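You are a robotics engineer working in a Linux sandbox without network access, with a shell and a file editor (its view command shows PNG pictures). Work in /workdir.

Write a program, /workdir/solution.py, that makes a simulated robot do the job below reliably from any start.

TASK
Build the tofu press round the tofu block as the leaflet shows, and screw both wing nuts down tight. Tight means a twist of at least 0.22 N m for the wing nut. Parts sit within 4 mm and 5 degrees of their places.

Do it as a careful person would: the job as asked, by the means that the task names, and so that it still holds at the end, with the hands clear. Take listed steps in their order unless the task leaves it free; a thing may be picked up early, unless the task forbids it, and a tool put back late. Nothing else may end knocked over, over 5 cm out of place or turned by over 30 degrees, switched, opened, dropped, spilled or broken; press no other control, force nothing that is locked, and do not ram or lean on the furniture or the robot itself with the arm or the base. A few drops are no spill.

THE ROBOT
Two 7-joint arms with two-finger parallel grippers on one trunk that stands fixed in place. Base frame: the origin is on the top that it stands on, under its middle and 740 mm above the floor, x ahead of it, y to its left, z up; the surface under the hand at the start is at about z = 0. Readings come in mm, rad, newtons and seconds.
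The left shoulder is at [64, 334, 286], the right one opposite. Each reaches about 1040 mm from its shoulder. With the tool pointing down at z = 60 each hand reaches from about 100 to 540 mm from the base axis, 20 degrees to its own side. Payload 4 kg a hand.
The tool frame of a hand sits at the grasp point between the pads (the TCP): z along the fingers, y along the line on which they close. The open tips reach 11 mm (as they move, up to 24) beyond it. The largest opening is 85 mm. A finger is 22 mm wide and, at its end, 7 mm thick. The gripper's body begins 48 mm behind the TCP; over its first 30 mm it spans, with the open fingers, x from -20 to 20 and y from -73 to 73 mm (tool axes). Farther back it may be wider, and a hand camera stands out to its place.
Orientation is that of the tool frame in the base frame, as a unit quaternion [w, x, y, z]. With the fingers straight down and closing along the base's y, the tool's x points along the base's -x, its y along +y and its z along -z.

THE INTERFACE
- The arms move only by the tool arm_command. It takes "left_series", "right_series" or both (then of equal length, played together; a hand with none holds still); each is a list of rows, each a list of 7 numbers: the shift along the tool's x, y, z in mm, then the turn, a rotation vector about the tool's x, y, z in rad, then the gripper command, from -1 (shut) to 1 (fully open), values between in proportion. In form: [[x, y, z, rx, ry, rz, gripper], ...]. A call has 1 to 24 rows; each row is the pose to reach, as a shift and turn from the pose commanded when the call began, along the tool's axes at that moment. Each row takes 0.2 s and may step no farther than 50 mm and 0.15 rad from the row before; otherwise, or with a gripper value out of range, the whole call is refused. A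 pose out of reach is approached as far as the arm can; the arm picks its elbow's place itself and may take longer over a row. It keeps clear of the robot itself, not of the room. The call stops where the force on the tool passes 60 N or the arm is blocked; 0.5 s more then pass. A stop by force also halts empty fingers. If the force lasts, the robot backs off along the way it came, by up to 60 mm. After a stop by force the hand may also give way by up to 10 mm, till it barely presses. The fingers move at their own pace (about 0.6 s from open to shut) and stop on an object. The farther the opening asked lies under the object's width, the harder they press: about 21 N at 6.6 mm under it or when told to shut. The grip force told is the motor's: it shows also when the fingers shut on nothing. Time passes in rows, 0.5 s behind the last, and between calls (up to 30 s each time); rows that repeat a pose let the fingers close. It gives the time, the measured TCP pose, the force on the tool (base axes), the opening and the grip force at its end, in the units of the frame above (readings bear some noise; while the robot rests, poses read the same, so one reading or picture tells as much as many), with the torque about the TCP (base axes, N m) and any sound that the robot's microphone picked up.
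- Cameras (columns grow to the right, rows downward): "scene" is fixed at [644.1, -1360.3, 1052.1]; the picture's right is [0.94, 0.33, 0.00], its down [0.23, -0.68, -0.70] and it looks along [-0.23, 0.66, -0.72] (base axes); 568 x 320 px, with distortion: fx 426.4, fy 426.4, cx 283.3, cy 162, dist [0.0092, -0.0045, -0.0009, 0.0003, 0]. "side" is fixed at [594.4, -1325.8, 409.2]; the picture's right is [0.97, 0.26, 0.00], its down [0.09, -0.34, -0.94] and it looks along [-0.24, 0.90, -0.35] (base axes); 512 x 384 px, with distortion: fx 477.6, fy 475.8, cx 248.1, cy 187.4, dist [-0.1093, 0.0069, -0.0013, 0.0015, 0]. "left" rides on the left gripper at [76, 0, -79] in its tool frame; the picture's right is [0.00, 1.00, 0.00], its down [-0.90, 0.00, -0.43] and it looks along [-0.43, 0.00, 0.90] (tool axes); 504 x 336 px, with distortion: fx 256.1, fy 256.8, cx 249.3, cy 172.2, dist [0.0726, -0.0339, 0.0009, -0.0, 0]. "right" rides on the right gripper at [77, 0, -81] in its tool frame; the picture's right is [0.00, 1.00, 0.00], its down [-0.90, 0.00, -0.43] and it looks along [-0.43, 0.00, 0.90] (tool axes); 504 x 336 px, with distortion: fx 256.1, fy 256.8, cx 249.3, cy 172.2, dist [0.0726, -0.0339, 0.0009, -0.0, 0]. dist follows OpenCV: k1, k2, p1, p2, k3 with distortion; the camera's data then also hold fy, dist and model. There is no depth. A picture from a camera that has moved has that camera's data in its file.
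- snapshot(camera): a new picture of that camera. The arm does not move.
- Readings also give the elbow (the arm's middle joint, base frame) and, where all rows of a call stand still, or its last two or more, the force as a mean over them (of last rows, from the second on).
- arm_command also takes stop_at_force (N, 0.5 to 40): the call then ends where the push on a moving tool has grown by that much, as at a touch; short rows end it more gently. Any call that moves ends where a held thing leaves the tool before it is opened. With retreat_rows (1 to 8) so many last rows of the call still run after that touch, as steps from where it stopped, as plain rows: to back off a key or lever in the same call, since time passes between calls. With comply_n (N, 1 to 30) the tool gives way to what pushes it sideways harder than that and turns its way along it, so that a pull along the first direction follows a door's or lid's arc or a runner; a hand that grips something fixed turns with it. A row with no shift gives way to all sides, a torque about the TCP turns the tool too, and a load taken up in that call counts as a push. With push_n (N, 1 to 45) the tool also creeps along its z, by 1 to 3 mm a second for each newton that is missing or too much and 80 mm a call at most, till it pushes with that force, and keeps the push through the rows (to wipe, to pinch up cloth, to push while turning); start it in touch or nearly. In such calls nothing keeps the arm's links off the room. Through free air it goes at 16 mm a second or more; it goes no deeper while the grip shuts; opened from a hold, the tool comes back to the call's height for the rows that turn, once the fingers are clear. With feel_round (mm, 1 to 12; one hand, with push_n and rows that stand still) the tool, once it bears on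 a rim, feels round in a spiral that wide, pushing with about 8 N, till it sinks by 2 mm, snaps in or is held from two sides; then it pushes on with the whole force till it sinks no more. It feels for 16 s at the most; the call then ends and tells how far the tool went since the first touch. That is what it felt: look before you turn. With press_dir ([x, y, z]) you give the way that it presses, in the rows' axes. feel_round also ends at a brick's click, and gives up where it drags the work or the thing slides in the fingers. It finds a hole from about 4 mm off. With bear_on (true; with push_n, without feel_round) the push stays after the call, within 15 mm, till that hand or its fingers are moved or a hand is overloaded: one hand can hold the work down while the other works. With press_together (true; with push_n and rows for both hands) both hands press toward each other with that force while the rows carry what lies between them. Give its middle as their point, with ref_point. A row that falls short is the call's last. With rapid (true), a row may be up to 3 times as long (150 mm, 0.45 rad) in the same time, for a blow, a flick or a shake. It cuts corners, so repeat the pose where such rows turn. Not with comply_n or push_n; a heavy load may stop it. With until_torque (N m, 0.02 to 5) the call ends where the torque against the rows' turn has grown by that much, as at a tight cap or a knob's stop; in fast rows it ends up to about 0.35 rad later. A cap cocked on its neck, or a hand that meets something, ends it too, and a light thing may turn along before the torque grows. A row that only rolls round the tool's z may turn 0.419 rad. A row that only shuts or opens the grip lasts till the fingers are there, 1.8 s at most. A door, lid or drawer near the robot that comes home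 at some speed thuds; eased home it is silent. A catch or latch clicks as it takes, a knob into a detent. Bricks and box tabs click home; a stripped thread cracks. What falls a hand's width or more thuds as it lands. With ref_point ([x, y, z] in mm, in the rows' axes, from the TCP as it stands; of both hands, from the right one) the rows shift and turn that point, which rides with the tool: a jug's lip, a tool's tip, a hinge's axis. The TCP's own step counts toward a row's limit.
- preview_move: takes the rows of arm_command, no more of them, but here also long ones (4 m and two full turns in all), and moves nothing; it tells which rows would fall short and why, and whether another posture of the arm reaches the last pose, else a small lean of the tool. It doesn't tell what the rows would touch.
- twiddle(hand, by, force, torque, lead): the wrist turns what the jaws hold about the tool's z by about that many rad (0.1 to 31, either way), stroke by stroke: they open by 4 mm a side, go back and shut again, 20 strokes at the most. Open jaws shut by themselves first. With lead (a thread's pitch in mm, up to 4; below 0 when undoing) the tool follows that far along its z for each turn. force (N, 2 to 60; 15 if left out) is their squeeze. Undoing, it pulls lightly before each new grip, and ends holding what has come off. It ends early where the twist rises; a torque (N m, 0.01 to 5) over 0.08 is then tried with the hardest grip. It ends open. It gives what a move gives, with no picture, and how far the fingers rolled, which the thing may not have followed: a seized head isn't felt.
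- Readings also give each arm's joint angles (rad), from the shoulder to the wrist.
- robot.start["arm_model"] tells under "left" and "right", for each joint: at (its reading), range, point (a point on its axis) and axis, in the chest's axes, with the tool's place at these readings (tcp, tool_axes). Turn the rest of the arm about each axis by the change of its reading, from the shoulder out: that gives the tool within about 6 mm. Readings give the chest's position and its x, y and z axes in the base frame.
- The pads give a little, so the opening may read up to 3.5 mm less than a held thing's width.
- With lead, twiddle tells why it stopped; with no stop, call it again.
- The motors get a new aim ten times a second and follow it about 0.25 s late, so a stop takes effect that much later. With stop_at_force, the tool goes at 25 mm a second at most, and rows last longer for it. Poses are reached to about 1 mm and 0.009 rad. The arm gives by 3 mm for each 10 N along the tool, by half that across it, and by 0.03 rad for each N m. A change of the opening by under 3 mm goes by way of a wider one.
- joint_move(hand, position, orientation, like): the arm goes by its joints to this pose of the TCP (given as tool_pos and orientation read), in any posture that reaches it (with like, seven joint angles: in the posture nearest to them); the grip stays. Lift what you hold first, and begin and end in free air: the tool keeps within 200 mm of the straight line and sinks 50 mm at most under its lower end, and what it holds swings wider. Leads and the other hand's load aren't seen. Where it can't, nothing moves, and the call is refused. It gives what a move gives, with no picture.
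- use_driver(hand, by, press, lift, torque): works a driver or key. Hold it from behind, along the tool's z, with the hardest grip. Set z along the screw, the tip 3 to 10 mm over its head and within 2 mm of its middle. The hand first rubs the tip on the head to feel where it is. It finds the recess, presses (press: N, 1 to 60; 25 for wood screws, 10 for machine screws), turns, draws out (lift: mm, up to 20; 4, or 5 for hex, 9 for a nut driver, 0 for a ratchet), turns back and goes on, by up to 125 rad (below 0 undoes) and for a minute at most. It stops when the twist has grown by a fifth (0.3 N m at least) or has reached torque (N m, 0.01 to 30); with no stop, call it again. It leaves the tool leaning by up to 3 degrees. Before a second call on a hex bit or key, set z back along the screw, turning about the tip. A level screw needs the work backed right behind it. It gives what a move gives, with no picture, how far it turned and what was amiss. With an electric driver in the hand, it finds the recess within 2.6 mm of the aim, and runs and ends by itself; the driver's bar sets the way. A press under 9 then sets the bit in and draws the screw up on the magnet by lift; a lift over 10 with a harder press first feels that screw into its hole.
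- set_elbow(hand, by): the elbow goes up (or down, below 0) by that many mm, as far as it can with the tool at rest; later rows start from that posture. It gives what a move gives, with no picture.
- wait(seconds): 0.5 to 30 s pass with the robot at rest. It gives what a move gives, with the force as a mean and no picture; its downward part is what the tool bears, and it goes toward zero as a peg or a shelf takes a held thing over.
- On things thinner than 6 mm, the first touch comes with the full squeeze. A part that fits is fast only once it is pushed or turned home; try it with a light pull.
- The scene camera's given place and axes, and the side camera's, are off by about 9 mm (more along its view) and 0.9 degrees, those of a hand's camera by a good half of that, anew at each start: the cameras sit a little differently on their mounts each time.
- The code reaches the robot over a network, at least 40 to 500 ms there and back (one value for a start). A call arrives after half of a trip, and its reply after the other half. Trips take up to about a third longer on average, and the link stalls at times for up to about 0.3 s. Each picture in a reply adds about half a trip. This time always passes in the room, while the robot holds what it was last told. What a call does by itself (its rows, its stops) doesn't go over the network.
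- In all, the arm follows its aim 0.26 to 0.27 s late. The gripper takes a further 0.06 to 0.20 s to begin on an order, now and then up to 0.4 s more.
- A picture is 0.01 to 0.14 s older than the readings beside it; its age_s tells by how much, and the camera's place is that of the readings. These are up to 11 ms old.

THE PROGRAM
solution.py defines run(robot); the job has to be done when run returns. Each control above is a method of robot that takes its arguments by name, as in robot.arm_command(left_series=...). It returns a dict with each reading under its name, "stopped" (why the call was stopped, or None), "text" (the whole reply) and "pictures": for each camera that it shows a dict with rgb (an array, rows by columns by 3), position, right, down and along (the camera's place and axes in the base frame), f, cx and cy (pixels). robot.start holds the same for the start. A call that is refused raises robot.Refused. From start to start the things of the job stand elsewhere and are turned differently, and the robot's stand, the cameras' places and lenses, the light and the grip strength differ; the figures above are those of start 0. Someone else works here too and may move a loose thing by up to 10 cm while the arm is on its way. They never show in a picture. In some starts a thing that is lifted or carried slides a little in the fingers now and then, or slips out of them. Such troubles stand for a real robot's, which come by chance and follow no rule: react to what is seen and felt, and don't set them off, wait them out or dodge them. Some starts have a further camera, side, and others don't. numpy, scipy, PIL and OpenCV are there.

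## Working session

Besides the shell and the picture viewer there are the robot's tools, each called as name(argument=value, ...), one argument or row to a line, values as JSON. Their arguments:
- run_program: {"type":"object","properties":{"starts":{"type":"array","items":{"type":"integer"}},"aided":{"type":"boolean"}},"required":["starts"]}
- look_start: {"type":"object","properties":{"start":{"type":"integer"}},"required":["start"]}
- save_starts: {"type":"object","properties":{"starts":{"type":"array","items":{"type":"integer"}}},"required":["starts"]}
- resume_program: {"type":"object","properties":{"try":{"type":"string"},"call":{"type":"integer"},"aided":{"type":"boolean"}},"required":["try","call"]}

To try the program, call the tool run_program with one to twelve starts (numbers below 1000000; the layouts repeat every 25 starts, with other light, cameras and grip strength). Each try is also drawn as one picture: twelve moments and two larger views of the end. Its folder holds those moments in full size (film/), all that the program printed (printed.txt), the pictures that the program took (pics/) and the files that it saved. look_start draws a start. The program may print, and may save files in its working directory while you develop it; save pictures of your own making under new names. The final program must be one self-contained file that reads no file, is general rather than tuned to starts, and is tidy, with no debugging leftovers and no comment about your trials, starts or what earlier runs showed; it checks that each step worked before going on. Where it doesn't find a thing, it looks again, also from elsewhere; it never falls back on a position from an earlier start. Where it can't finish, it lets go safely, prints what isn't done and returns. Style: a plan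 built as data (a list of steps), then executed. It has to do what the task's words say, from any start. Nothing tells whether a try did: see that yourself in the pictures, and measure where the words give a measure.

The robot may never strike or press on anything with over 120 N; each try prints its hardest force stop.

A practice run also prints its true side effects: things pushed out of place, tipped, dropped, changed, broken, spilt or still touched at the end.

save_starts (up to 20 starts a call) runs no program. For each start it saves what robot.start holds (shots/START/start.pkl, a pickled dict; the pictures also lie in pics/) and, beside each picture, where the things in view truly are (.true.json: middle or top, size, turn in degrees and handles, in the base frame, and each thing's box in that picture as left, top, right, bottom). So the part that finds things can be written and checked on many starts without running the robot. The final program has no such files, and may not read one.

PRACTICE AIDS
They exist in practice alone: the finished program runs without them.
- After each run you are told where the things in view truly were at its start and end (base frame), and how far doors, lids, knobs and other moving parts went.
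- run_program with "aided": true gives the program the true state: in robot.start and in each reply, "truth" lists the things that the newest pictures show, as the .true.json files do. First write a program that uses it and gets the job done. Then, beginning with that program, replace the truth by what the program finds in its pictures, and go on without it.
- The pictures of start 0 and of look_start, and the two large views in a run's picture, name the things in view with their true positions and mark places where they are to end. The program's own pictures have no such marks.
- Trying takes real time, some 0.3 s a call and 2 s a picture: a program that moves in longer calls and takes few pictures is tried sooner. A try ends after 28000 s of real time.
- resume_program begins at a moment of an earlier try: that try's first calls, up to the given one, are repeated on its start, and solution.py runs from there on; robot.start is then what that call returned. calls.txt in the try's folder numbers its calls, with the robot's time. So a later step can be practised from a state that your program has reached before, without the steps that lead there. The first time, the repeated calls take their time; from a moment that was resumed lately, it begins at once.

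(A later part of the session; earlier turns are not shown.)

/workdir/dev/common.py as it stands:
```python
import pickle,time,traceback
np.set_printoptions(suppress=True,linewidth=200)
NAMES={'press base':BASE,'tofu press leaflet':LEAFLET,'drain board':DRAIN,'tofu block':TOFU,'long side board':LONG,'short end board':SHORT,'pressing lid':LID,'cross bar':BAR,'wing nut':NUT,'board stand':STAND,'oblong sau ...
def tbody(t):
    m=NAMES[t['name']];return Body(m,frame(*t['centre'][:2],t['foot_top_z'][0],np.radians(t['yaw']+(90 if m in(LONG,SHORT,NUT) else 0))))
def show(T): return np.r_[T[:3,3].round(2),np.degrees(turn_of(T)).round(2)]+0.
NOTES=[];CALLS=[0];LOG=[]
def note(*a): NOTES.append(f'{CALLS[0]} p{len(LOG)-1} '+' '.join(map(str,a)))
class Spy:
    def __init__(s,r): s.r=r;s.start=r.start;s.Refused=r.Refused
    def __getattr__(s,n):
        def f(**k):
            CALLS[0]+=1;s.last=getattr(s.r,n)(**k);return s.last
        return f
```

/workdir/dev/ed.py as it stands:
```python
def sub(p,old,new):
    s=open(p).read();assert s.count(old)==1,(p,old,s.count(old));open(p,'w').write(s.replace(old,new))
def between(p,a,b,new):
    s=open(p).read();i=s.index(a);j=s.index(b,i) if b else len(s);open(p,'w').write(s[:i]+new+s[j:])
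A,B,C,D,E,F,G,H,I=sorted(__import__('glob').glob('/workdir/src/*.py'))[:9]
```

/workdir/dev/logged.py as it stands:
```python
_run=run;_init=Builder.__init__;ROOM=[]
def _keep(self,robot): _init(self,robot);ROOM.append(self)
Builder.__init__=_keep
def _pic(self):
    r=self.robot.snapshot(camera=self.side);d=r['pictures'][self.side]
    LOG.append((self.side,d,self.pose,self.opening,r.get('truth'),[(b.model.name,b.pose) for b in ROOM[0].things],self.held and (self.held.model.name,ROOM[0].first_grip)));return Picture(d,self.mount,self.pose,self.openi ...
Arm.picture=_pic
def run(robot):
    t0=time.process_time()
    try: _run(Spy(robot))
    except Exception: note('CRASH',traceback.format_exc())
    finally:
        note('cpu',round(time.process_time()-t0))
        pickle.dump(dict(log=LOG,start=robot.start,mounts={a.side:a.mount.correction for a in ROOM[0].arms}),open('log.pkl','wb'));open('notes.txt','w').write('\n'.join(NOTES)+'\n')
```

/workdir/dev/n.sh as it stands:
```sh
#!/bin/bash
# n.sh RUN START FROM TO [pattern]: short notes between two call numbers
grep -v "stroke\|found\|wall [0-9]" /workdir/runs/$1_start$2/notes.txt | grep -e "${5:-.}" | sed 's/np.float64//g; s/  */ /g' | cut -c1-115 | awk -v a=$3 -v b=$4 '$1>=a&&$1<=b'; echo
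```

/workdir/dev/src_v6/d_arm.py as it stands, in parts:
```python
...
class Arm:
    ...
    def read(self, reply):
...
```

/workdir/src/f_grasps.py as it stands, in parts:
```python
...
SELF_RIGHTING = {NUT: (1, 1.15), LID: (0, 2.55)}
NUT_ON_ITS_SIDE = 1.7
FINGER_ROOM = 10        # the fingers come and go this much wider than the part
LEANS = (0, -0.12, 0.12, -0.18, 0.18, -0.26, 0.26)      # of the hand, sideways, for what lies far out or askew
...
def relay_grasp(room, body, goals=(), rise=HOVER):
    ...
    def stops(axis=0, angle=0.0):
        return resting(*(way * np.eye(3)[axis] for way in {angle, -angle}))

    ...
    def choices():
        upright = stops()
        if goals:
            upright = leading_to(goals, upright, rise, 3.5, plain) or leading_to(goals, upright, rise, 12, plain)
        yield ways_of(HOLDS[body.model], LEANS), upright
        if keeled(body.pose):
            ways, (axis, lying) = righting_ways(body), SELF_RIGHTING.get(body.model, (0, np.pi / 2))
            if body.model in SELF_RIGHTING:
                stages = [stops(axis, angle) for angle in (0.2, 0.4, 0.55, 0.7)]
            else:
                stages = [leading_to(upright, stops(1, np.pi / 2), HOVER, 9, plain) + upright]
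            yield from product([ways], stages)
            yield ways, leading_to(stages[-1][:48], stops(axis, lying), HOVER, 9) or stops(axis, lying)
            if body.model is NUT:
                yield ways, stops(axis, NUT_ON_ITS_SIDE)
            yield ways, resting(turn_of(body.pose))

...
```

```bash
cd /workdir && cp -r src dev/src_v8 && cat src/a_geometry.py
```

```text
"""Build the tofu press round the tofu block and screw its wing nuts down.

Lengths are in mm and angles in rad; poses are 4 x 4 matrices in the robot's
base frame. A part's own frame sits in the middle of its underside, z up, with
y across the faces that the fingers hold.
"""
from collections import Counter, namedtuple
from contextlib import suppress
from functools import cached_property, lru_cache
from itertools import permutations, product

import cv2
import numpy as np
from scipy.optimize import least_squares
from scipy.spatial.distance import cdist
from scipy.spatial.transform import Rotation


class Trouble(Exception):
    """Something did not go as planned."""


class Refusal(Trouble):
    """The robot would not make a move."""


# ---------------------------------------------------------------- geometry

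def turn(vector):
    return cv2.Rodrigues(np.asarray(vector, float))[0]


def turn_of(matrix):
    return Rotation.from_matrix(matrix[:3, :3]).as_rotvec()


def motion(shift=(0, 0, 0), rotation=(0, 0, 0)):
    pose = np.eye(4)
    pose[:3, :3], pose[:3, 3] = turn(rotation), shift
    return pose


def frame(x=0.0, y=0.0, z=0.0, yaw=0.0):
    return motion((x, y, z), (0, 0, yaw))


def inverse(pose):
    return np.linalg.inv(pose)


def apply(pose, points):
    return np.asarray(points, float) @ pose[:3, :3].T + pose[:3, 3]


def raised(pose, height):
    return frame(z=height) @ pose


def yaw_of(pose):
    return np.arctan2(pose[1, 0], pose[0, 0])


def tilt_of(pose):
    return np.arccos(np.clip(pose[2, 2], -1, 1))


def levelled(pose):
    return frame(*pose[:3, 3], yaw_of(pose))


def wrap(angle, period=2 * np.pi):
    return (angle + period / 2) % period - period / 2


def norm(vectors):
    return np.linalg.norm(vectors, axis=-1)


def apart(pose, other):
    return norm(pose[:2, 3] - other[:2, 3])


def distance(pose, other):
    """How far two poses are apart, a turn counted as at the end of a 60 mm lever."""
    step = inverse(pose) @ other
    return np.hypot(norm(step[:3, 3]), 60 * norm(cv2.Rodrigues(step[:3, :3])[0].ravel()))


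def between(pose, other, share):
    step = inverse(pose) @ other
    return pose @ motion(share * step[:3, 3], share * cv2.Rodrigues(step[:3, :3])[0].ravel())


def block(length, width, bottom, top, x=0.0, y=0.0):
    return (x - length / 2, y - width / 2, bottom, x + length / 2, y + width / 2, top)


def corners_of(box, grow=0.0):
    return np.array(list(product(*zip(box[:3] - grow, box[3:] + grow))))


def skin(boxes, spacing):
    """Points on the faces of boxes, as spheres (x, y, z, radius) without size."""
    points = []
    for box in boxes:
        axes = [np.linspace(a, b, int(np.ceil((b - a) / spacing)) + 1) for a, b in zip(box[:3], box[3:])]
        grid = np.stack(np.meshgrid(*axes), -1).reshape(-1, 3)
        points.append(grid[(np.isclose(grid, box[:3]) | np.isclose(grid, box[3:])).any(1)])
    return np.pad(np.vstack(points), ((0, 0), (0, 1)))


def placed(pose, spheres):
    return np.column_stack([apply(pose, spheres[:, :3]), spheres[:, 3]])


def clearance(spheres, bodies, enough):
    """The smallest gap between spheres and bodies, counted up to `enough`."""
    gap, centres, radii = enough, spheres[:, :3].T.copy(), spheres[:, 3].copy()
    low, high = (centres - radii).min(1), (centres + radii).max(1)
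    for body in bodies:
        corners = apply(body.pose, body.model.corners)
        if max((corners.min(0) - high).max(), (low - corners.max(0)).max()) < gap:
            local = body.pose[:3, :3].T @ (centres - body.pose[:3, 3:])
            near = beyond(body.model.bounds, local).max(0) - radii < gap
            if near.any():
                outside = beyond(body.model.boxes, local[:, near])
                gaps = np.sqrt((np.maximum(outside, 0) ** 2).sum(1)) + np.minimum(outside.max(1), 0)
                gap = min(gap, (gaps - radii[near]).min())
    return gap


def beyond(boxes, columns):
    """How far points, given as columns, lie outside boxes along each axis."""
    return np.maximum(boxes[..., :3, None] - columns, columns - boxes[..., 3:, None])


def last_hit(points, eye, pose, boxes, grow=0.0):
    """The share of the way from each point to the eye at which it leaves the last of the boxes, or zero."""
    start = ((points - pose[:3, 3]) @ pose[:3, :3]).T
    ray = ((eye - pose[:3, 3]) @ pose[:3, :3])[:, None] - start + 1e-9
    near, far = (boxes[:, :3, None] - grow - start) / ray, (boxes[:, 3:, None] + grow - start) / ray
    enter, leave = np.minimum(near, far).max(1), np.minimum(np.maximum(near, far).min(1), 1)
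    return (leave * (np.maximum(enter, 0) < leave)).max(0)


def tops(points, pose, boxes):
    """How high boxes reach over each of the points, or zero."""
    return 1e5 * last_hit(points * (1, 1, 0), (0, 0, 1e5), pose, boxes)


def hidden(points, eye, pose, boxes, grow=0.0):
    """Which of the points the boxes hide from the eye."""
    return last_hit(points, eye, pose, boxes, grow) > 0


# ------------------------------------------------------------------- parts

BEVEL = 0.15            # rounded edges show this far inside a part's size
EDGE_SPACING = 3.0
ROD_X, ROD_TOP, BAR_TOP = 99.0, 142.0, 130.0
RING_Z, WING_TOP = 12.2, 21.0


def line(a, b, spacing=EDGE_SPACING):
    """Samples (point, direction) along an edge."""
    a, b = np.array(a, float), np.array(b, float)
    count = max(min(9, int(norm(b - a)) - 1), int(norm(b - a) / spacing) - 1)
    steps = np.arange(1, count + 1)[:, None] / (count + 1)
    return np.hstack([a + steps * (b - a), np.tile((b - a) / norm(b - a), (count, 1))])


def outline(corners, spacing=EDGE_SPACING):
    return [line(a, b, spacing) for a, b in zip(corners, np.roll(corners, -1, 0))]


def rectangle(length, width, z, x=0.0, y=0.0):
    signs = ((-1, -1), (1, -1), (1, 1), (-1, 1))
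    return outline([(x + i * length / 2, y + j * width / 2, z) for i, j in signs])


def circle(radius, z, x=0.0, y=0.0, count=14):
    angle = np.arange(count) * 2 * np.pi / count
    cos, sin, zero = np.cos(angle), np.sin(angle), np.zeros(count)
    return [np.column_stack([x + radius * cos, y + radius * sin, z + zero, -sin, cos, zero])]


def prism(half_profile, width, bevel=BEVEL):
    """Edges of a square-cornered plate; its (x, z) profile is mirrored about x = 0."""
    profile = np.array(half_profile + [(-x, z) for x, z in half_profile[::-1]], float)
    heading = np.sign(np.roll(profile, -1, 0) - np.roll(profile, 1, 0))
    profile += bevel * heading[:, ::-1] * (-1, 1)
    front, back = ([(x, side * (width / 2 - bevel), z) for x, z in profile] for side in (-1, 1))
    return outline(front) + outline(back) + [line(a, b) for a, b in zip(front, back)]


def slab(length, width, bottom, top, bevel=BEVEL):
    return prism([(length / 2, bottom), (length / 2, top)], width, bevel)


class Model:
    """The shape of a thing: boxes that fill it and the edges that a camera sees."""

    def __init__(self, name, boxes, edges=()):
        self.name = name
        self.boxes = np.array(boxes, float)
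        self.edges = np.vstack([np.zeros((0, 6)), *edges])
        self.bounds = np.append(self.boxes[:, :3].min(0), self.boxes[:, 3:].max(0))
        self.corners = corners_of(self.bounds)
        self.height = self.bounds[5]
        self.tall = self.height > 200

    @lru_cache(None)
    def spheres(self, spacing):
        return skin(self.boxes, spacing)


class Body:
    """A thing, where it is and what rides on it."""

    def __init__(self, model, pose):
        self.model, self.pose, self.load = model, pose, []
        self.lost = False           # if so, the pose tells only where it was last

    @property
    def shape(self):
        """The model that a camera goes by."""
        return NUT_ALL_ROUND if self.model is NUT and tilt_of(self.pose) > 0.4 else self.model

    def move(self, pose):
        for part in self.load:
            part.pose = pose @ inverse(self.pose) @ part.pose
        self.pose = pose

    def middle(self):
        return apply(self.pose, (0, 0, min(self.model.height / 2, 40)))


BASE = Model(
    "press base",
    [block(240, 136, 0, 22)]
    + [box for x in (-ROD_X, ROD_X) for box in (block(8, 8, 0, ROD_TOP, x), block(17, 17, 0, 114, x))],
    slab(240, 136, 0, 22) + rectangle(165.8, 13.6, 21.85, y=36) + rectangle(165.8, 13.6, 21.85, y=-36))
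DRAIN = Model(
    "drain board", [block(108, 57, 0, 16)],
    slab(108, 57, 0, 16, 0.1) + circle(4.5, 16, 35) + circle(4.5, 16, -35)
    + [circle(2, 16, x, y, 6)[0] for x, y in product((-20, 0, 20), (-16, 0, 16))])
TOFU = Model("tofu block", [block(102, 52, 1.2, 34.4)], slab(102, 52, 1.2, 34.4))
LONG = Model(
    "long side board",
    [block(164, 12, 0, 40), block(108.8, 12, 0, 74), block(14.4, 12, 0, 74, 74.8), block(14.4, 12, 0, 74, -74.8)],
    prism([(82, 0), (82, 74), (67.6, 74), (67.6, 40), (54.4, 40), (54.4, 74)], 12))
SHORT = Model(
    "short end board",
    [block(116, 12, 34, 68), block(58.8, 12, 0, 68), block(15.4, 12, 0, 68, 50.3), block(15.4, 12, 0, 68, -50.3)],
    prism([(29.4, 0), (29.4, 34), (42.6, 34), (42.6, 0), (58, 0), (58, 68)], 12))
LID = Model(
    "pressing lid", [block(108, 58, 0, 12), block(72, 22, 10, 40)],
    slab(108, 58, 0, 12, 0.4) + slab(72, 22, 11.6, 40, 0.4))
BAR = Model(
    "cross bar", [block(234, 30, 0, 16)],
    slab(234, 30, 0, 16, 0.15) + circle(4.75, 16, ROD_X) + circle(4.75, 16, -ROD_X))
NUT = Model(
    "wing nut", [block(17, 17, 0, 12), block(3.2, 8, 0, WING_TOP, y=19), block(3.2, 8, 0, WING_TOP, y=-19)],
    circle(7.8, RING_Z, count=26) + circle(4.3, RING_Z, count=18)
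    + rectangle(3.2, 7, WING_TOP, y=19) + rectangle(3.2, 7, WING_TOP, y=-19))
WING = ((8.8, 2.5), (15.5, 5.5), (23, 14), (22.5, WING_TOP), (15.5, WING_TOP), (7.8, RING_Z))
NUT_ALL_ROUND = Model(
    "wing nut", [block(14, 14, 0, 12)] + [box for way in (-1, 1) for box in (
        block(3.2, 8, 5, 14, y=12 * way), block(3.2, 8, 9, 17, y=15 * way), block(3.2, 8, 13, WING_TOP, y=18.8 * way))],
    circle(7.8, RING_Z, count=26) + circle(4.3, RING_Z) + circle(9.3, 0, count=26) + circle(4.3, 0)
    + [edge for x, way in product((-1.6, 1.6), (-1, 1)) for edge in outline([(x, way * y, z) for y, z in WING])])
STAND = Model(
    "board stand",
    [block(184, 184, 0, 6), block(9, 184, 0, 16, 87.5), block(9, 184, 0, 16, -87.5)]
    + [block(184, width, 0, 16, y=y) for width, y in ((13, -85.5), (34, -48), (34, 0), (34, 48), (13, 85.5))],
    slab(184, 184, 0, 16) + [edge for y in (-72, -24, 24, 72) for edge in rectangle(166.4, 14.2, 16, y=y)])
STAND_SLOTS = ((SHORT, frame(y=-72, z=6)), (SHORT, frame(y=-24, z=6)),
               (LONG, frame(y=24, z=6)), (LONG, frame(y=72, z=6)))
LEAFLET_SHEET = np.array([(-210, -96.5, 0), (210, -96.5, 0), (210, 38, 265), (-210, 38, 265)], float)
LEAFLET = Model(
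    "leaflet", [(-210, -96.5 + 134.5 * i / 18, 0, 210, 96.5, 265 * (i + 1) / 18) for i in range(18)],
    outline(LEAFLET_SHEET, 8.0))
SAUCER = Model("saucer", [block(150, 4, 0, 10, y=y) for y in (-46, 46)] + [block(4, 96, 0, 10, x) for x in (-73, 73)])
WALL = Model("wall", [(-3000, 0, -100, 3000, 500, 3000)])
TABLE = Model("table", [block(6000, 6000, -100, 0)])
TRUNK = Model(
    "trunk", [block(96, 96, 0, 110), (-110, -40, 60, 60, 40, 125), block(50, 50, 0, 450), block(50, 50, 450, 1400)])
PEDESTAL = Model("arm's foot", [block(96, 60, 0, 290), block(60, 96, 0, 290), block(80, 80, 0, 290)])


# -------------------------------------------------------------------- hand

FULL_OPENING = 85.0
FINGERS_DOWN = motion(rotation=(np.pi, 0, 0))
HAND_BODY = [block(76, 56, -150, -100), block(56, 84, -150, -100), (-60, -20, -132, -30, 20, -86),
             (35, -12, -135, 70, 12, -100), (64, -24, -125, 104, 24, -78), (35, -48, -200, 88, 48, -140)]


def tip_reach(opening):
    """How far the finger tips stand beyond the TCP."""
    return np.sqrt(57.5 ** 2 - (opening / 2 - 5.7) ** 2) - 33.2


@lru_cache(None)
def finger_boxes(opening):
    pad, tip = opening / 2, tip_reach(opening)
    crank = 0.8 * (1 - opening / FULL_OPENING) - 0.12
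    knuckle = np.array([pad + 25.5, tip - 51])
    elbow = np.array([30.6 + 31.7 * np.cos(crank), 31.7 * np.sin(crank) - 83.5])
    finger = [(-11, pad, tip - 38, 11, pad + 7.5, tip), (-10, pad, tip - 42, 10, pad + 13.5, tip - 6),
              (-19.5, pad + 1, tip - 58, 19.5, pad + 14, tip - 38), (-14, pad + 1, tip - 58, 14, pad + 32, tip - 44)]
    for share in (0.25, 0.5, 0.75, 1.0):
        y, z = knuckle + share * (elbow - knuckle)
        finger.append(block(29, 17, z - 8, z + 8, y=y))
        y, z = (1 - share) * np.array([pad + 7.5, tip - 44.5]) + share * np.array([13.2, -77.5])
        finger.append(block(39, 14, z - 8, z + 8, y=y))
    mirrored = [(x0, -y1, z0, x1, -y0, z1) for x0, y0, z0, x1, y1, z1 in finger]
    return np.array(finger + mirrored + [block(40, 84, -100, -62), block(32, 50, -100, -48)])


@lru_cache(None)
def hand_spheres(opening, spacing):
    return np.vstack([skin(finger_boxes(opening), spacing), skin(HAND_BODY, spacing + 2)])
```

```bash
cd /workdir && cat src/e_room.py src/g_surveyor.py; cat dev/inject.py dev/state.py
```

```text
# ------------------------------------------------------------ moving about

PASSING_GAP = 16.0
GAPS = ((PASSING_GAP, PASSING_GAP), (PASSING_GAP, 3), (9, 3), (4, 3))     # to things and to the robot, widest first
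CRUISE = ROD_TOP + 22       # what travels stays above this height
PARKED = (0.05, 0, 0.45, 0, 0.5)      # the five middle joints of an arm that stands aside


class Room:
    """What stands on and round the table, and moves of the arms that keep clear of it."""

    def __init__(self, robot):
        self.robot = robot
        self.arms = [Arm(robot, side) for side in ("right", "left")]
        self.homes = {arm: arm.pose for arm in self.arms}
        self.parked = set()
        self.things = []
        self.table = Body(TABLE, frame())
        self.fixtures = [Body(TRUNK, frame())] + [Body(PEDESTAL, frame(*arm.chain.shoulder[:2])) for arm in self.arms]
        self.walls = []

    def other(self, arm):
        return self.arms[1 - self.arms.index(arm)]

    def obstacles(self, *but):
        return [body for body in self.things + self.fixtures + self.walls if body not in but and not body.lost]

    def free(self, arm, start, end, gaps=GAPS[0]):
        """Whether the arm can go by its joints from one posture to another."""
        other = self.other(arm)
        beside = other.spheres(other.angles, 45.0)
        obstacles = self.obstacles(arm.held, *self.fixtures) + [self.table]
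        count = int(np.abs((end - start) * (750, 750, 400, 450, 350, 380, 130)).sum() / 28) + 1
        for share in sorted(np.linspace(0, 1, count), key=lambda s: (s * 4.0001) % 1):
            spheres = arm.spheres(start + share * (end - start))
            if any(clearance(spheres, bodies, gap) < gap for bodies, gap in zip((obstacles, self.fixtures), gaps)):
                return False
            few = np.vstack([spheres[:20], spheres[20::9]])
            if (cdist(few[:, :3], beside[:, :3]) - few[:, 3:] - beside[:, 3]).min() < 1.5 * gaps[1] + 10:
                return False
        return True

    def all_free(self, arm, postures, gaps):
        return all(self.free(arm, start, end, gaps) for start, end in zip(postures, postures[1:]))

    @staticmethod
    def lifted(arm, pose, angles, level):
        """The pose and posture straight above a pose, as near to a level as the arm reaches."""
        for height in np.arange(level - pose[2, 3], 1, -15.0):
            higher = arm.chain.solve(raised(pose, height))
            if higher is not None and abs(higher[6] - angles[6]) < 1.5:
                return raised(pose, height), higher
        return pose, angles

    def route(self, arm, start, angles, goal):
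        """The lowest way to a goal: a pose to rise to, and the postures to go through before sinking."""
        end = arm.chain.solve(goal)
        if end is None:
            return None
        hang = max(pose[2, 3] - arm.spheres(posture)[:, 2].min() for pose, posture in ((start, angles), (goal, end)))
        levels = np.arange(np.clip(min(start[2, 3], goal[2, 3]), CRUISE + hang, 420), 430, 30)
        for gaps, level in product(GAPS, levels):
            top, first = self.lifted(arm, start, angles, level)
            last = self.lifted(arm, goal, end, level)[1]
            if self.free(arm, first, first, gaps) and self.free(arm, last, last, gaps):
                for vias in self.detours(arm, first, last, level + 30):
                    if self.all_free(arm, [first, *vias, last], gaps):
                        return top, [*vias, last]
        return None

    @staticmethod
    def detours(arm, first, last, level):
        """Postures to go through between two others: none, one at an easy reach, or two with the whole arm raised."""
        yield []
        via = arm.chain.forward((first + last) / 2)[2]
        outward = via[:2, 3] - arm.chain.shoulder[:2]
        via[:3, 3] = *(via[:2, 3] - outward * (1 - np.clip(norm(outward), 330, 480) / norm(outward))), level
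        if (middle := arm.chain.solve(via)) is not None:
            yield [middle]
        yield [posture - 0.3 * np.eye(7)[1] for posture in (first, last)]

    @staticmethod
    def swing(arm, end):
        """Go by the joints, in pieces that keep the tool near a straight line."""
        start = arm.angles
        path = np.array([arm.chain.forward(angles)[2][:3, 3] for angles in np.linspace(start, end, 7)])
        if norm(path - np.linspace(path[0], path[-1], 7)).max() > 90 or path[:, 2].min() < path[::6, 2].min() - 25:
            Room.swing(arm, (start + end) / 2)
            Room.swing(arm, end)
        else:
            arm.swing(end)

    @staticmethod
    def adjust(arm, goal):
        """Make a small move in free air by the joints, which leaves no doubt about the pose commanded."""
        angles = arm.chain.solve(goal, 0.01)
        if angles is not None and np.abs(angles - arm.angles).max() < 1:
            with suppress(Refusal):
                arm.swing(angles)
                return
        arm.line(goal)

    def travel(self, arm, goal, way=None):
        """Take the tool to a goal: up, across and down."""
        self.park(self.other(arm))
        way = way or self.route(arm, arm.pose, arm.angles, goal)
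        if way is None:
            raise Trouble(f"the {arm.side} arm has no free way")
        self.parked.discard(arm)
        if way[0][2, 3] > arm.pose[2, 3] + 1 and not arm.line(way[0]):
            raise Trouble(f"the {arm.side} arm was stopped: {arm.stopped}")
        for angles in way[1]:
            self.swing(arm, angles)
        if arm.aim[2, 3] > goal[2, 3] + 1 and not arm.line(goal, stop_at_force=8):
            stopped = arm.stopped
            arm.line(raised(arm.pose, 25))
            raise Trouble(f"the {arm.side} hand met something on its way down: {stopped}")

    def park(self, arm):
        """Raise an arm over its own foot, out of the other's way."""
        if arm in self.parked:
            return
        outward = self.homes[arm][:2, 3] - arm.chain.shoulder[:2]
        heading = arm.chain.senses[0] * np.arctan2(outward[1], outward[0])
        levels = np.arange(arm.pose[2, 3], max(arm.pose[2, 3], 420) + 1, 40)
        for gaps, swerve, level in product(GAPS[1:], (0, -0.4, 0.4, -0.8, 0.8), levels):
            top, first = self.lifted(arm, arm.pose, arm.angles, level)
            end = np.array([heading + swerve, *PARKED, np.clip(first[6], -2, 2)])
            for middle in ([], [np.append(first[0], end[1:])], [np.append(end[0], first[1:])]):
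                if self.all_free(arm, [first, *middle, end], gaps):
                    with suppress(Refusal):
                        arm.line(top)
                        for angles in (*middle, end):
                            self.swing(arm, angles)
                        self.parked.add(arm)
                        return
                    break
        raise Trouble(f"the {arm.side} arm has no free way to stand aside")

    def look(self, arm, target, reach, heading=None, tilt=0.35):
        """Take a picture of a point from a distance, with the camera on the side `heading` if it can be."""
        self.park(self.other(arm))
        target, choices = np.array(target, float), []
        sight = arm.camera[:3, :3] @ turn((0.13, 0, 0))[:, 2]
        for yaw, lean, back in product(np.arange(-6, 6) * np.pi / 6, (0, -0.3, 0.3, -0.6, 0.65), (1, 1.3, 1.7)):
            pose = frame(yaw=(heading or 0) + yaw) @ FINGERS_DOWN @ motion(rotation=(0, tilt + lean, 0))
            eye = target - pose[:3, :3] @ sight * reach * back
            pose[:3, 3] = eye - pose[:3, :3] @ arm.camera[:3, 3]
            cost = 5 * abs(lean) + 6 * (back - 1)
            angles = arm.chain.solve(pose, 0.12)
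            if angles is not None:
                cost += 0.3 * np.abs(angles - arm.angles).max() if heading is None else 1.5 * abs(yaw)
                choices.append((cost, eye, pose, angles))
        for _, eye, pose, angles in sorted(choices, key=lambda choice: choice[0]):
            screens = [body for body in self.obstacles() if body.model.tall]
            if any(hidden(target[None], eye, body.pose, body.model.boxes).any() for body in screens):
                continue
            if clearance(placed(pose, hand_spheres(FULL_OPENING, 16.0)), self.obstacles(), PASSING_GAP) < PASSING_GAP:
                continue
            way = self.free(arm, angles, angles) and self.route(arm, arm.pose, arm.angles, pose)
            if way:
                with suppress(Refusal):
                    self.travel(arm, pose, way)
                    return arm.picture()
        raise Trouble(f"the {arm.side} camera cannot get a view of {np.round(target)}")


# --------------------------------------------------------------- surveying

NUDGED = (2, 2, 1e-3, 1e-6, 1e-6, 0.02)
ANY_HEIGHT = (5, 5, 5, 1e-6, 1e-6, 0.1)
LEANING = (1, 1, 1, 0.1, 0.01, 0.01)
LOOSE_THINGS = (BAR, LID, TOFU, DRAIN, SAUCER, NUT, NUT)
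CLOSE_LOOK = 230.0
CLEARLY = 0.62          # so much of a body's edges has to show


class Surveyor(Room):
    """Finds out where things are, and finds them again when they have moved."""

    def __init__(self, robot):
        super().__init__(robot)
        self.base = self.stand = None
        self.spots = []                     # points well inside the table's edges

    def panorama(self, arm, middle):
        """Pictures all round from high over the table."""
        self.park(self.other(arm))
        outward = middle[:2] - arm.chain.shoulder[:2]
        spot = arm.chain.shoulder[:2] + outward / norm(outward) * np.clip(norm(outward) - 60, 320, 450)
        angles = arm.chain.solve(frame(*spot, 410, np.arctan2(outward[1], outward[0]) + np.pi / 2) @ FINGERS_DOWN)
        pictures = []
        for roll in np.linspace(1, -1, 4) * np.copysign(2.4, arm.angles[6]):
            posture = np.append(angles[:6], roll)
            if self.free(arm, arm.angles, posture):
                self.parked.discard(arm)
                self.swing(arm, posture)
                pictures.append(arm.picture())
        return pictures

    def add(self, pictures, model, centre, radius=650):
        body = find(pictures, model, self.obstacles(), centre, radius) if pictures else None
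        if body:
            self.things += [body, *body.load]
        note(" found", model.name, body and show(body.pose), [d[:2] for d in DEBUG]); DEBUG.clear()  #D
        return body

    def measure_table(self, pictures, leaflet):
        """Find how far the table goes, and keep the arms from going beyond its back and its ends."""
        grid = grid_round((0, 0), 900, 20)
        bare = plan_view(pictures, [picture.unblocked for picture in pictures], NOT_TABLE, apply(self.base.pose, grid))
        cells = grid[cv2.erode(np.uint8(bare < -0.3), np.ones((3, 3), np.uint8)) > 0]
        cells = np.vstack([cells, apply(inverse(self.base.pose) @ leaflet.pose, LEAFLET.corners[::2])])
        shoulders = apply(inverse(self.base.pose), [arm.chain.shoulder for arm in self.arms])
        for yaw in (-np.pi / 2, 0, np.pi / 2):
            outward = frame(yaw=yaw)[:3, 1]
            edge = max((cells @ outward).max() + 20, (shoulders @ outward).max() + 75)
            self.walls.append(Body(WALL, self.base.pose @ frame(*outward * edge, yaw)))
            note(" wall", edge)  #D
        inside = ((grid >= cells.min(0) + 80) & (grid <= cells.max(0) - 80))[..., :2].all(2)
        self.spots = apply(self.base.pose, grid[::2, ::2][inside[::2, ::2]])

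    def survey(self, _):
        """Find the base, the stand and the leaflet from on high, then the loose things from closer by."""
        middle = np.mean([pose[:3, 3] for pose in self.homes.values()], 0)
        for arm in self.arms:
            arm.line(self.lifted(arm, arm.pose, arm.angles, 340)[0])
        for share, arm in product((0, 0.6), self.arms):
            self.things, self.walls, arm.mount = [], [], Mount()
            pictures = self.panorama(arm, middle + share * (self.homes[arm][:3, 3] - middle))
            self.base, self.stand = (self.add(pictures, model, middle) for model in (BASE, STAND))
            if self.base and self.stand:
                calibrate(pictures, [self.base, self.stand], self.obstacles())
                leaflet = self.add(pictures, LEAFLET, middle)
                if leaflet:
                    break
            arm.mount = Mount()
        else:
            raise Trouble("the base, the stand and the leaflet are not all in sight")
        if (inverse(self.base.pose) @ leaflet.pose)[1, 3] < 0:
            self.base.move(self.base.pose @ frame(yaw=np.pi))
        self.measure_table(pictures + [Picture(self.robot.start["pictures"]["scene"], Mount())], leaflet)
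        pictures = self.learn_mount(arm, pictures)
        for model in LOOSE_THINGS:
            if not self.add(pictures, model, self.base.pose[:3, 3]) and model is not SAUCER:
                self.search(model)

    def learn_mount(self, arm, pictures=()):
        """Find where an arm's camera truly sits, from views of the base and the stand. Gives the pictures."""
        towards = self.stand.pose[:3, 3] - self.base.pose[:3, 3]
        heading = np.arctan2(towards[1], towards[0])
        views = ((-0.25, 300, -0.5, 0.1), (0.7, 330, 0, 0.45), (-0.15, 330, 0.5, 0.3), (0.6, 290, 1, 0.1))
        pictures = list(pictures)
        for share, reach, side, tilt in views:
            target = self.base.pose[:3, 3] + share * towards + (0, 0, 20)
            pictures.append(self.look(arm, target, reach, heading + side * np.pi, tilt))
        calibrate(pictures, [self.base, self.stand], self.obstacles())
        note(" mount", arm.side, show(arm.mount.correction), show(self.base.pose), support(pictures, self.base, self.obstacles()))  #D
        if support(pictures, self.base, self.obstacles()) < CLEARLY:
            arm.mount = Mount()
            raise Trouble(f"the pictures of the {arm.side} camera do not agree")
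        return pictures

    def trusted(self, arm):
        """The arm, once its camera can be trusted."""
        if not arm.mount.known:
            self.learn_mount(arm)
        return arm

    def watcher(self, target):
        """An arm that is ready to look at a point."""
        arm = self.trusted(min(self.arms, key=lambda arm: norm(arm.chain.shoulder - target) - 150 * arm.mount.known
                               + 100 * (arm in self.parked)))
        if arm.width < FULL_OPENING:
            arm.fingers(FULL_OPENING)
        return arm

    def sweep(self, centre, spacing):
        """Points all over the table, outward from a given one."""
        targets = [np.append(centre[:2], 0)]
        for spot in sorted(self.spots, key=lambda spot: norm(spot - targets[0])):
            if all(norm(spot - target) > spacing for target in targets):
                targets.append(spot)
        return targets

    def search(self, model):
        """Look over the table, from changing sides, till a thing shows that stands on it."""
        for turned, target in product((0, 2.1), self.sweep(self.base.pose[:3, 3], 270)):
            inward = self.base.pose[:3, 3] - target
            with suppress(Trouble):
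                picture = self.look(self.watcher(target), target, 340, np.arctan2(inward[1], inward[0]) + turned)
                if self.add([picture], model, target, 330):
                    return

    def look_round(self, target, heading, tilt):
        """Pictures of a point from three sides."""
        arm, pictures = self.watcher(target), []
        for turned in (0, 2.1, -2.1):
            with suppress(Trouble):
                pictures.append(self.look(arm, target, 280, heading + turned, tilt))
        return pictures

    def recover(self, body, seat):
        """Find a part that has fallen, however it lies; it may also have fallen into its seat."""
        for carrier in (self.base, self.stand):
            carrier.load = [part for part in carrier.load if not part.lost]
        for target in self.sweep(body.middle(), 190)[:12]:
            pictures = self.look_round(target + (0, 0, 30), yaw_of(self.base.pose) - np.pi / 2, -0.05)
            for thing in (self.base, self.stand):
                if norm(thing.pose[:3, 3] - target) < 200:
                    self.follow(pictures, thing)
            self.walls_stand(pictures)
            others = [*self.obstacles(body), self.table]
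            pose = find_fallen(pictures, body.model, others, target, 170, [seat]) if pictures else None
            if pose is not None:
                target = Body(body.model, pose).middle()
                pictures = self.look_round(target, yaw_of(pose) + np.pi / 2, -0.25) + pictures[:1]
                pose = find_fallen(pictures, body.model, others, target, 25, [pose])
            if pose is not None:
                body.pose, body.lost = pose, False
                if body.model in (DRAIN, TOFU, BAR) and tilt_of(pose) > np.pi / 2:
                    body.pose = pose @ motion((0, 0, body.model.height), (np.pi, 0, 0))
                if tilt_of(body.pose) < (0.2 if body.model is NUT else 0.025):
                    body.pose = levelled(body.pose)
                    fit(pictures, [body], self.obstacles(), ANY_HEIGHT)
                return
        body.lost = True
        raise Trouble(f"the {body.model.name} is nowhere to be seen")

    def walls_stand(self, pictures):
        """Whether the long boards in the press stand upright; one that is seen to lean counts as loose again."""
        load = self.base.load
        if not any(part.model is SHORT for part in load):
            self.base.load = [part for part in load if not (part.model is LONG and self.leans(pictures, part))]
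        return self.base.load == load

    def leans(self, pictures, board):
        """Whether the pictures show that a board has tipped in its groove; if so, it gets that pose."""
        upright, others = board.pose, self.obstacles()
        plain = max(support(pictures, board, others), CLEARLY)
        guesses = [upright @ motion(rotation=(roll, 0, 0)) for roll in (-0.28, 0.28, -0.2, 0.2)]
        leans = plain < 0.8 and best_fit(pictures, board, others, guesses, LEANING) > plain and tilt_of(board.pose) > 0.12
        if leans: note("NOTE wall leans", show(inverse(upright) @ board.pose))  #D
        if not leans:
            board.pose = upright
        return leans

    def follow(self, pictures, body):
        """Bring a body's pose up to date from pictures. Tells whether it shows there."""
        others, last = self.obstacles(body, *body.load), body.pose
        fit(pictures, [body], others, NUDGED)
        seen, near = support(pictures, body, others), body.pose
        if seen < 0.75:
            snap(pictures, body, others, 15, 0.1)
            fit(pictures, [body], others)
            if support(pictures, body, others) < seen + 0.1:
                body.move(near)
            seen = support(pictures, body, others)
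        note("  follow", body.model.name, show(inverse(last) @ body.pose)[[0, 1, 5]], round(seen, 2))  #D
        if seen < 0.55:
            body.move(last)
        return seen >= 0.55

    def recognise(self, picture, body):
        """Find a body in a picture, where it was or wherever near there on the table it has been put."""
        others, last = self.obstacles(body, *body.load), body.pose
        on_table = body.model in LOOKS and last[2, 3] < 6 and tilt_of(last) < 0.01
        found = on_table and find([picture], body.model, others, last[:3, 3], 260)
        note("  recognise", body.model.name, found and show(inverse(body.pose) @ found.pose), [d[:2] for d in DEBUG]); DEBUG.clear()  #D
        if found:
            flipped = body.model is not STAND and abs(yaw_of(inverse(last) @ found.pose)) > np.pi / 2
            body.move(found.pose @ frame(yaw=np.pi * flipped))
        elif best_fit([picture], body, others, [last], ON_TABLE) < 0.7:
            body.move(last)
            return False
        return True

    def locate(self, arm, body):
        """Look closely at a thing, from other sides if need be. Gives the picture that shows it."""
        for heading, reach in ((None, 1), (yaw_of(body.pose) + 2.1, 1.2), (yaw_of(body.pose) - 1, 1.4)):
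            picture = self.look(arm, body.middle(), reach * CLOSE_LOOK, heading)
            if body in self.stand.load and not self.follow([picture], self.stand):
                self.recognise(picture, self.stand)
            if self.recognise(picture, body):
                return picture
        body.lost = body is not self.base
        raise Trouble(f"the {body.model.name} is not where it was")


# practice only: let go of some parts on the way (random), or lay them over on the table, then let the program recover
_travel=Room.travel;PICK={}
def _tr(self,arm,goal,way=None):
    if not PICK:
        rng=PICK['rng']=np.random.default_rng(int(self.robot.start['pictures']['right']['rgb'].sum()))
        for m,how in CHOOSE(rng): PICK[m]=how
        note('NOTE inject',[(m.name,h) for m,h in PICK.items() if m!='rng'])
    if arm.held and arm.held.model in PICK:
        body=arm.held;how=PICK.pop(body.model);rng=PICK['rng']
        if how=='drop':
            top,post=self.route(arm,arm.pose,arm.angles,goal);u=rng.random();step=np.array([0,0,15.])
            if u<.2: arm.line(between(arm.aim,top,5*u))
            elif u>.8: _travel(self,arm,goal);step*=0
            else:
                arm.line(top);q0=arm.angles;self.swing(arm,q0+(u-.2)/.6*(post[0]-q0));step=(goal[:3,3]-self.origin[:3,3])*(1,1,0);step*=rng.uniform(3,15)/norm(step)
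            arm.held=None;arm.width=min(85,arm.opening+8);arm.play([frame(*step*i)@arm.aim for i in(1,2,3)])
        else:
            rest=motion(rotation=(0,1.3,0) if body.model is NUT else (.5 if body.model in(LONG,SHORT) else 1.1,0,0))
            def places():
                for s in sorted(self.spots,key=lambda s:norm(s-body.pose[:3,3])):
                    if clearance(np.array([(*s,60 if body.model is NUT else 120)]),self.obstacles(body),5)>=5:
                        for y,r in product(rng.permutation(8),(rest,inverse(rest))): yield tool_for(arm,frame(*s,y*.8)@raised(r,3-apply(r,body.model.corners)[:,2].min()))
            g=next((g for g,_ in zip(places(),range(600)) if hand_gap(self,arm,body,HOLDS[body.model][0].width+10,g,HOVER)>6 and self.route(arm,arm.pose,arm.angles,g)),None)
            if g is None: note('NOTE no place to lay');return _travel(self,arm,goal,way)
            _travel(self,arm,g);arm.held=None;arm.fingers(60);arm.line(arm.aim@frame(z=-60),8)
        body.lost=True;raise Trouble(f'INJECTED {how} {body.model.name} {body.pose[:3,3].round()}')
    _travel(self,arm,goal,way)
Room.travel=_tr
_rec=Builder.recover
def _re(self,body,seat):
    r=_rec(self,body,seat);T=[t for l in LOG[-3:] for t in l[4] or [] if t['name']==body.model.name]
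    if T: t=min(T,key=lambda t:norm(body.middle()-t['centre']));note('NOTE truth off',round(norm(body.middle()-t['centre']),1),'tilt',t['tilt'],'z',t['foot_top_z'])
    return r
Builder.recover=_re
def CHOOSE(rng):
    M=[DRAIN,TOFU,LONG,LONG,SHORT,SHORT,LID,LID,BAR]
    return [(M[rng.integers(9)],'lay'),(NUT,'lay')]
def rebuild(room,run,pic):
    """room state as known at picture `pic` of a run"""
    L=pickle.load(open(f'/workdir/runs/{run}/log.pkl','rb'));BY={m.name:m for m in NAMES.values()};l=L['log'][pic]
    for a in room.arms: a.mount.correction=L['mounts'][a.side];a.mount.known=not np.allclose(a.mount.correction,np.eye(4))
    room.things=[Body(BY[n],p) for n,p in l[5]]
    room.base,room.stand=([b for b in room.things if b.model is m][0] for m in(BASE,STAND))
    room.base.load=[b for b in room.things if b.pose[2,3]>12 and apart(b.pose,room.base.pose)<105]
    room.stand.load=[b for b in room.things if b.model in(LONG,SHORT) and b.pose[2,3]<8]
    E=[float(x.split()[-1]) for x in open(f'/workdir/runs/{run}/notes.txt') if ' wall ' in x and 'NOTE' not in x][-3:] or [680,400,700]
    B=[p for l_ in L['log'][min(8,pic):] for n,p in l_[5] if n==BASE.name][0]
    if abs(yaw_of(inverse(B)@room.base.pose))>2: B=B@frame(yaw=np.pi)
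    room.walls=[Body(WALL,B@frame(*frame(yaw=y)[:3,1]*e,y)) for y,e in zip((-np.pi/2,0,np.pi/2),E)]
    room.spots=apply(B,[(x,y,0) for x in np.arange(-E[2]+100,E[0]-99,40) for y in np.arange(-340,E[1]-99,40)])
    return L
def offline(run,pic):
    class R: pass
    o=R();o.start=pickle.load(open(f'/workdir/runs/{run}/log.pkl','rb'))['start'];room=Builder(o);L=rebuild(room,run,pic);l=L['log'][pic]
    for a in room.arms:
        if a.side==l[0]: a.pose=a.aim=l[2];a.opening=l[3];a.angles=a.chain.solve(a.pose,-.1);arm=a
        else:
            out=room.homes[a][:2,3]-a.chain.shoulder[:2];a.angles=np.array([0,*PARKED,0.]);a.angles[0]=a.chain.senses[0]*np.arctan2(out[1],out[0]);a.pose=a.aim=a.chain.forward(a.angles)[2];room.parked.add(a)
    return room,arm
def gaps(room,arm,q):
    s=arm.spheres(q);o=room.other(arm);b=o.spheres(o.angles,45.)
    G={f'{x.model.name}':round(clearance(s,[x],99)) for x in sorted(room.obstacles(arm.held),key=lambda x:-clearance(s,[x],99))};G['other']=round((cdist(s[:,:3],b[:,:3])-s[:,3:]-b[:,3]).min())-19
    return {k:v for k,v in G.items() if v<16}
```

```bash
cd /workdir && cat > /tmp/e.py <<'EOF'
exec(open('/workdir/dev/ed.py').read())
sub(F,"NUT_ON_ITS_SIDE = 1.7\n","NUT_OVERTURNED = (1.7, 2.2, 2.6)    # tilts from which a nut that stands on its wings falls on its side\n")
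sub(F,"""                yield ways, stops(axis, NUT_ON_ITS_SIDE)
""","""                yield from ((ways, stops(axis, angle)) for angle in NUT_OVERTURNED)
""")
EOF
python3 /tmp/e.py; ./build.sh dev/common.py dev/logged.py; OMP_NUM_THREADS=1 timeout 500 python3 dev/t8.py 029:330:121; cat dev/data.py | head -30; dev/n.sh 029 330 0 9999 'TROUBLE\|NOTE' | head -30
```

```text
029:330:121 wing  tilt 179 z 11: r w46 0>0 rest179 c5.3; r w46 22>10 rest149 c1.6; r w46 15>37 rest97 c4.2; r w46 37>49 rest11 c4.3; r w46 0>0 rest0 c0.1; 30s
exec(open('/workdir/dev/pv.py').read().split("if __name__")[0])
sys.path.insert(0,'/workdir/dev');from lay import truth
import os
def layout(run): return [tbody(t) for t in truth(int(run.split('start')[1])%25) if t['name'] in NAMES]
def runs(*pre): return [os.path.basename(d) for p in pre for d in sorted(glob.glob(f'/workdir/runs/{p}*')) if os.path.exists(d+'/log.pkl')]
exec(open('/workdir/dev/state.py').read())
def note(*a): pass
13 p3 NOTE inject [('pressing lid', 'lay'), ('wing nut', 'lay')]
41 p12 TROUBLE the drain board slipped out of the fingers
50 p15 NOTE fallen drain board [368.74 -3.8 31.11] 0 2.33 0.95
56 p18 NOTE fallen drain board [368.66 -3.77 30.96] 0 2.18 0.96
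56 p18 NOTE truth off 0.4 tilt 0 z [31.0, 47.0]
255 p51 TROUBLE the short end board does not go in
369 p62 TROUBLE the short end board does not go in
386 p67 NOTE wall leans [-0.16 0.56 0.11 15.77 -0.31 0.24]
386 p67 NOTE fallen short end board [ 288.83 -233.99 5.74] 0 1.62 0.86
392 p70 NOTE fallen short end board [ 289.75 -234.02 5.53] 1 1.55 0.87
392 p70 NOTE truth off 0.7 tilt 0 z [6.0, 74.0]
392 p70 TROUBLE a long side board has been upset
491 p90 TROUBLE the pressing lid does not show under the hand
505 p93 NOTE no place to lay
535 p99 TROUBLE the cross bar slipped out of the fingers
543 p102 NOTE fallen cross bar [117.36 84.6 15.54] 179 2.4 0.99
549 p105 NOTE fallen cross bar [117.36 84.36 15.85] 179 2.3 0.98
549 p105 NOTE truth off 0.8 tilt 0 z [0.0, 16.0]
588 p114 NOTE no place to lay
589 p114 TROUBLE the wing nut slipped out of the fingers
597 p117 NOTE fallen wing nut [452.4 -42.2 21.95] 178 1.93 0.83
603 p120 NOTE fallen wing nut [452.54 -42.11 21.28] 179 1.66 0.84
603 p120 NOTE truth off 0.4 tilt 180 z [0.0, 21.0]
606 p121 TROUBLE no hand has room to take the wing nut
722 p130 TROUBLE no hand has room to take the wing nut
726 p131 TROUBLE no hand has room to take the wing nut
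730 p132 TROUBLE no hand has room to take the wing nut
734 p133 TROUBLE no hand has room to take the wing nut
738 p134 TROUBLE no hand has room to take the wing nut
742 p135 TROUBLE no hand has room to take the wing nut
```

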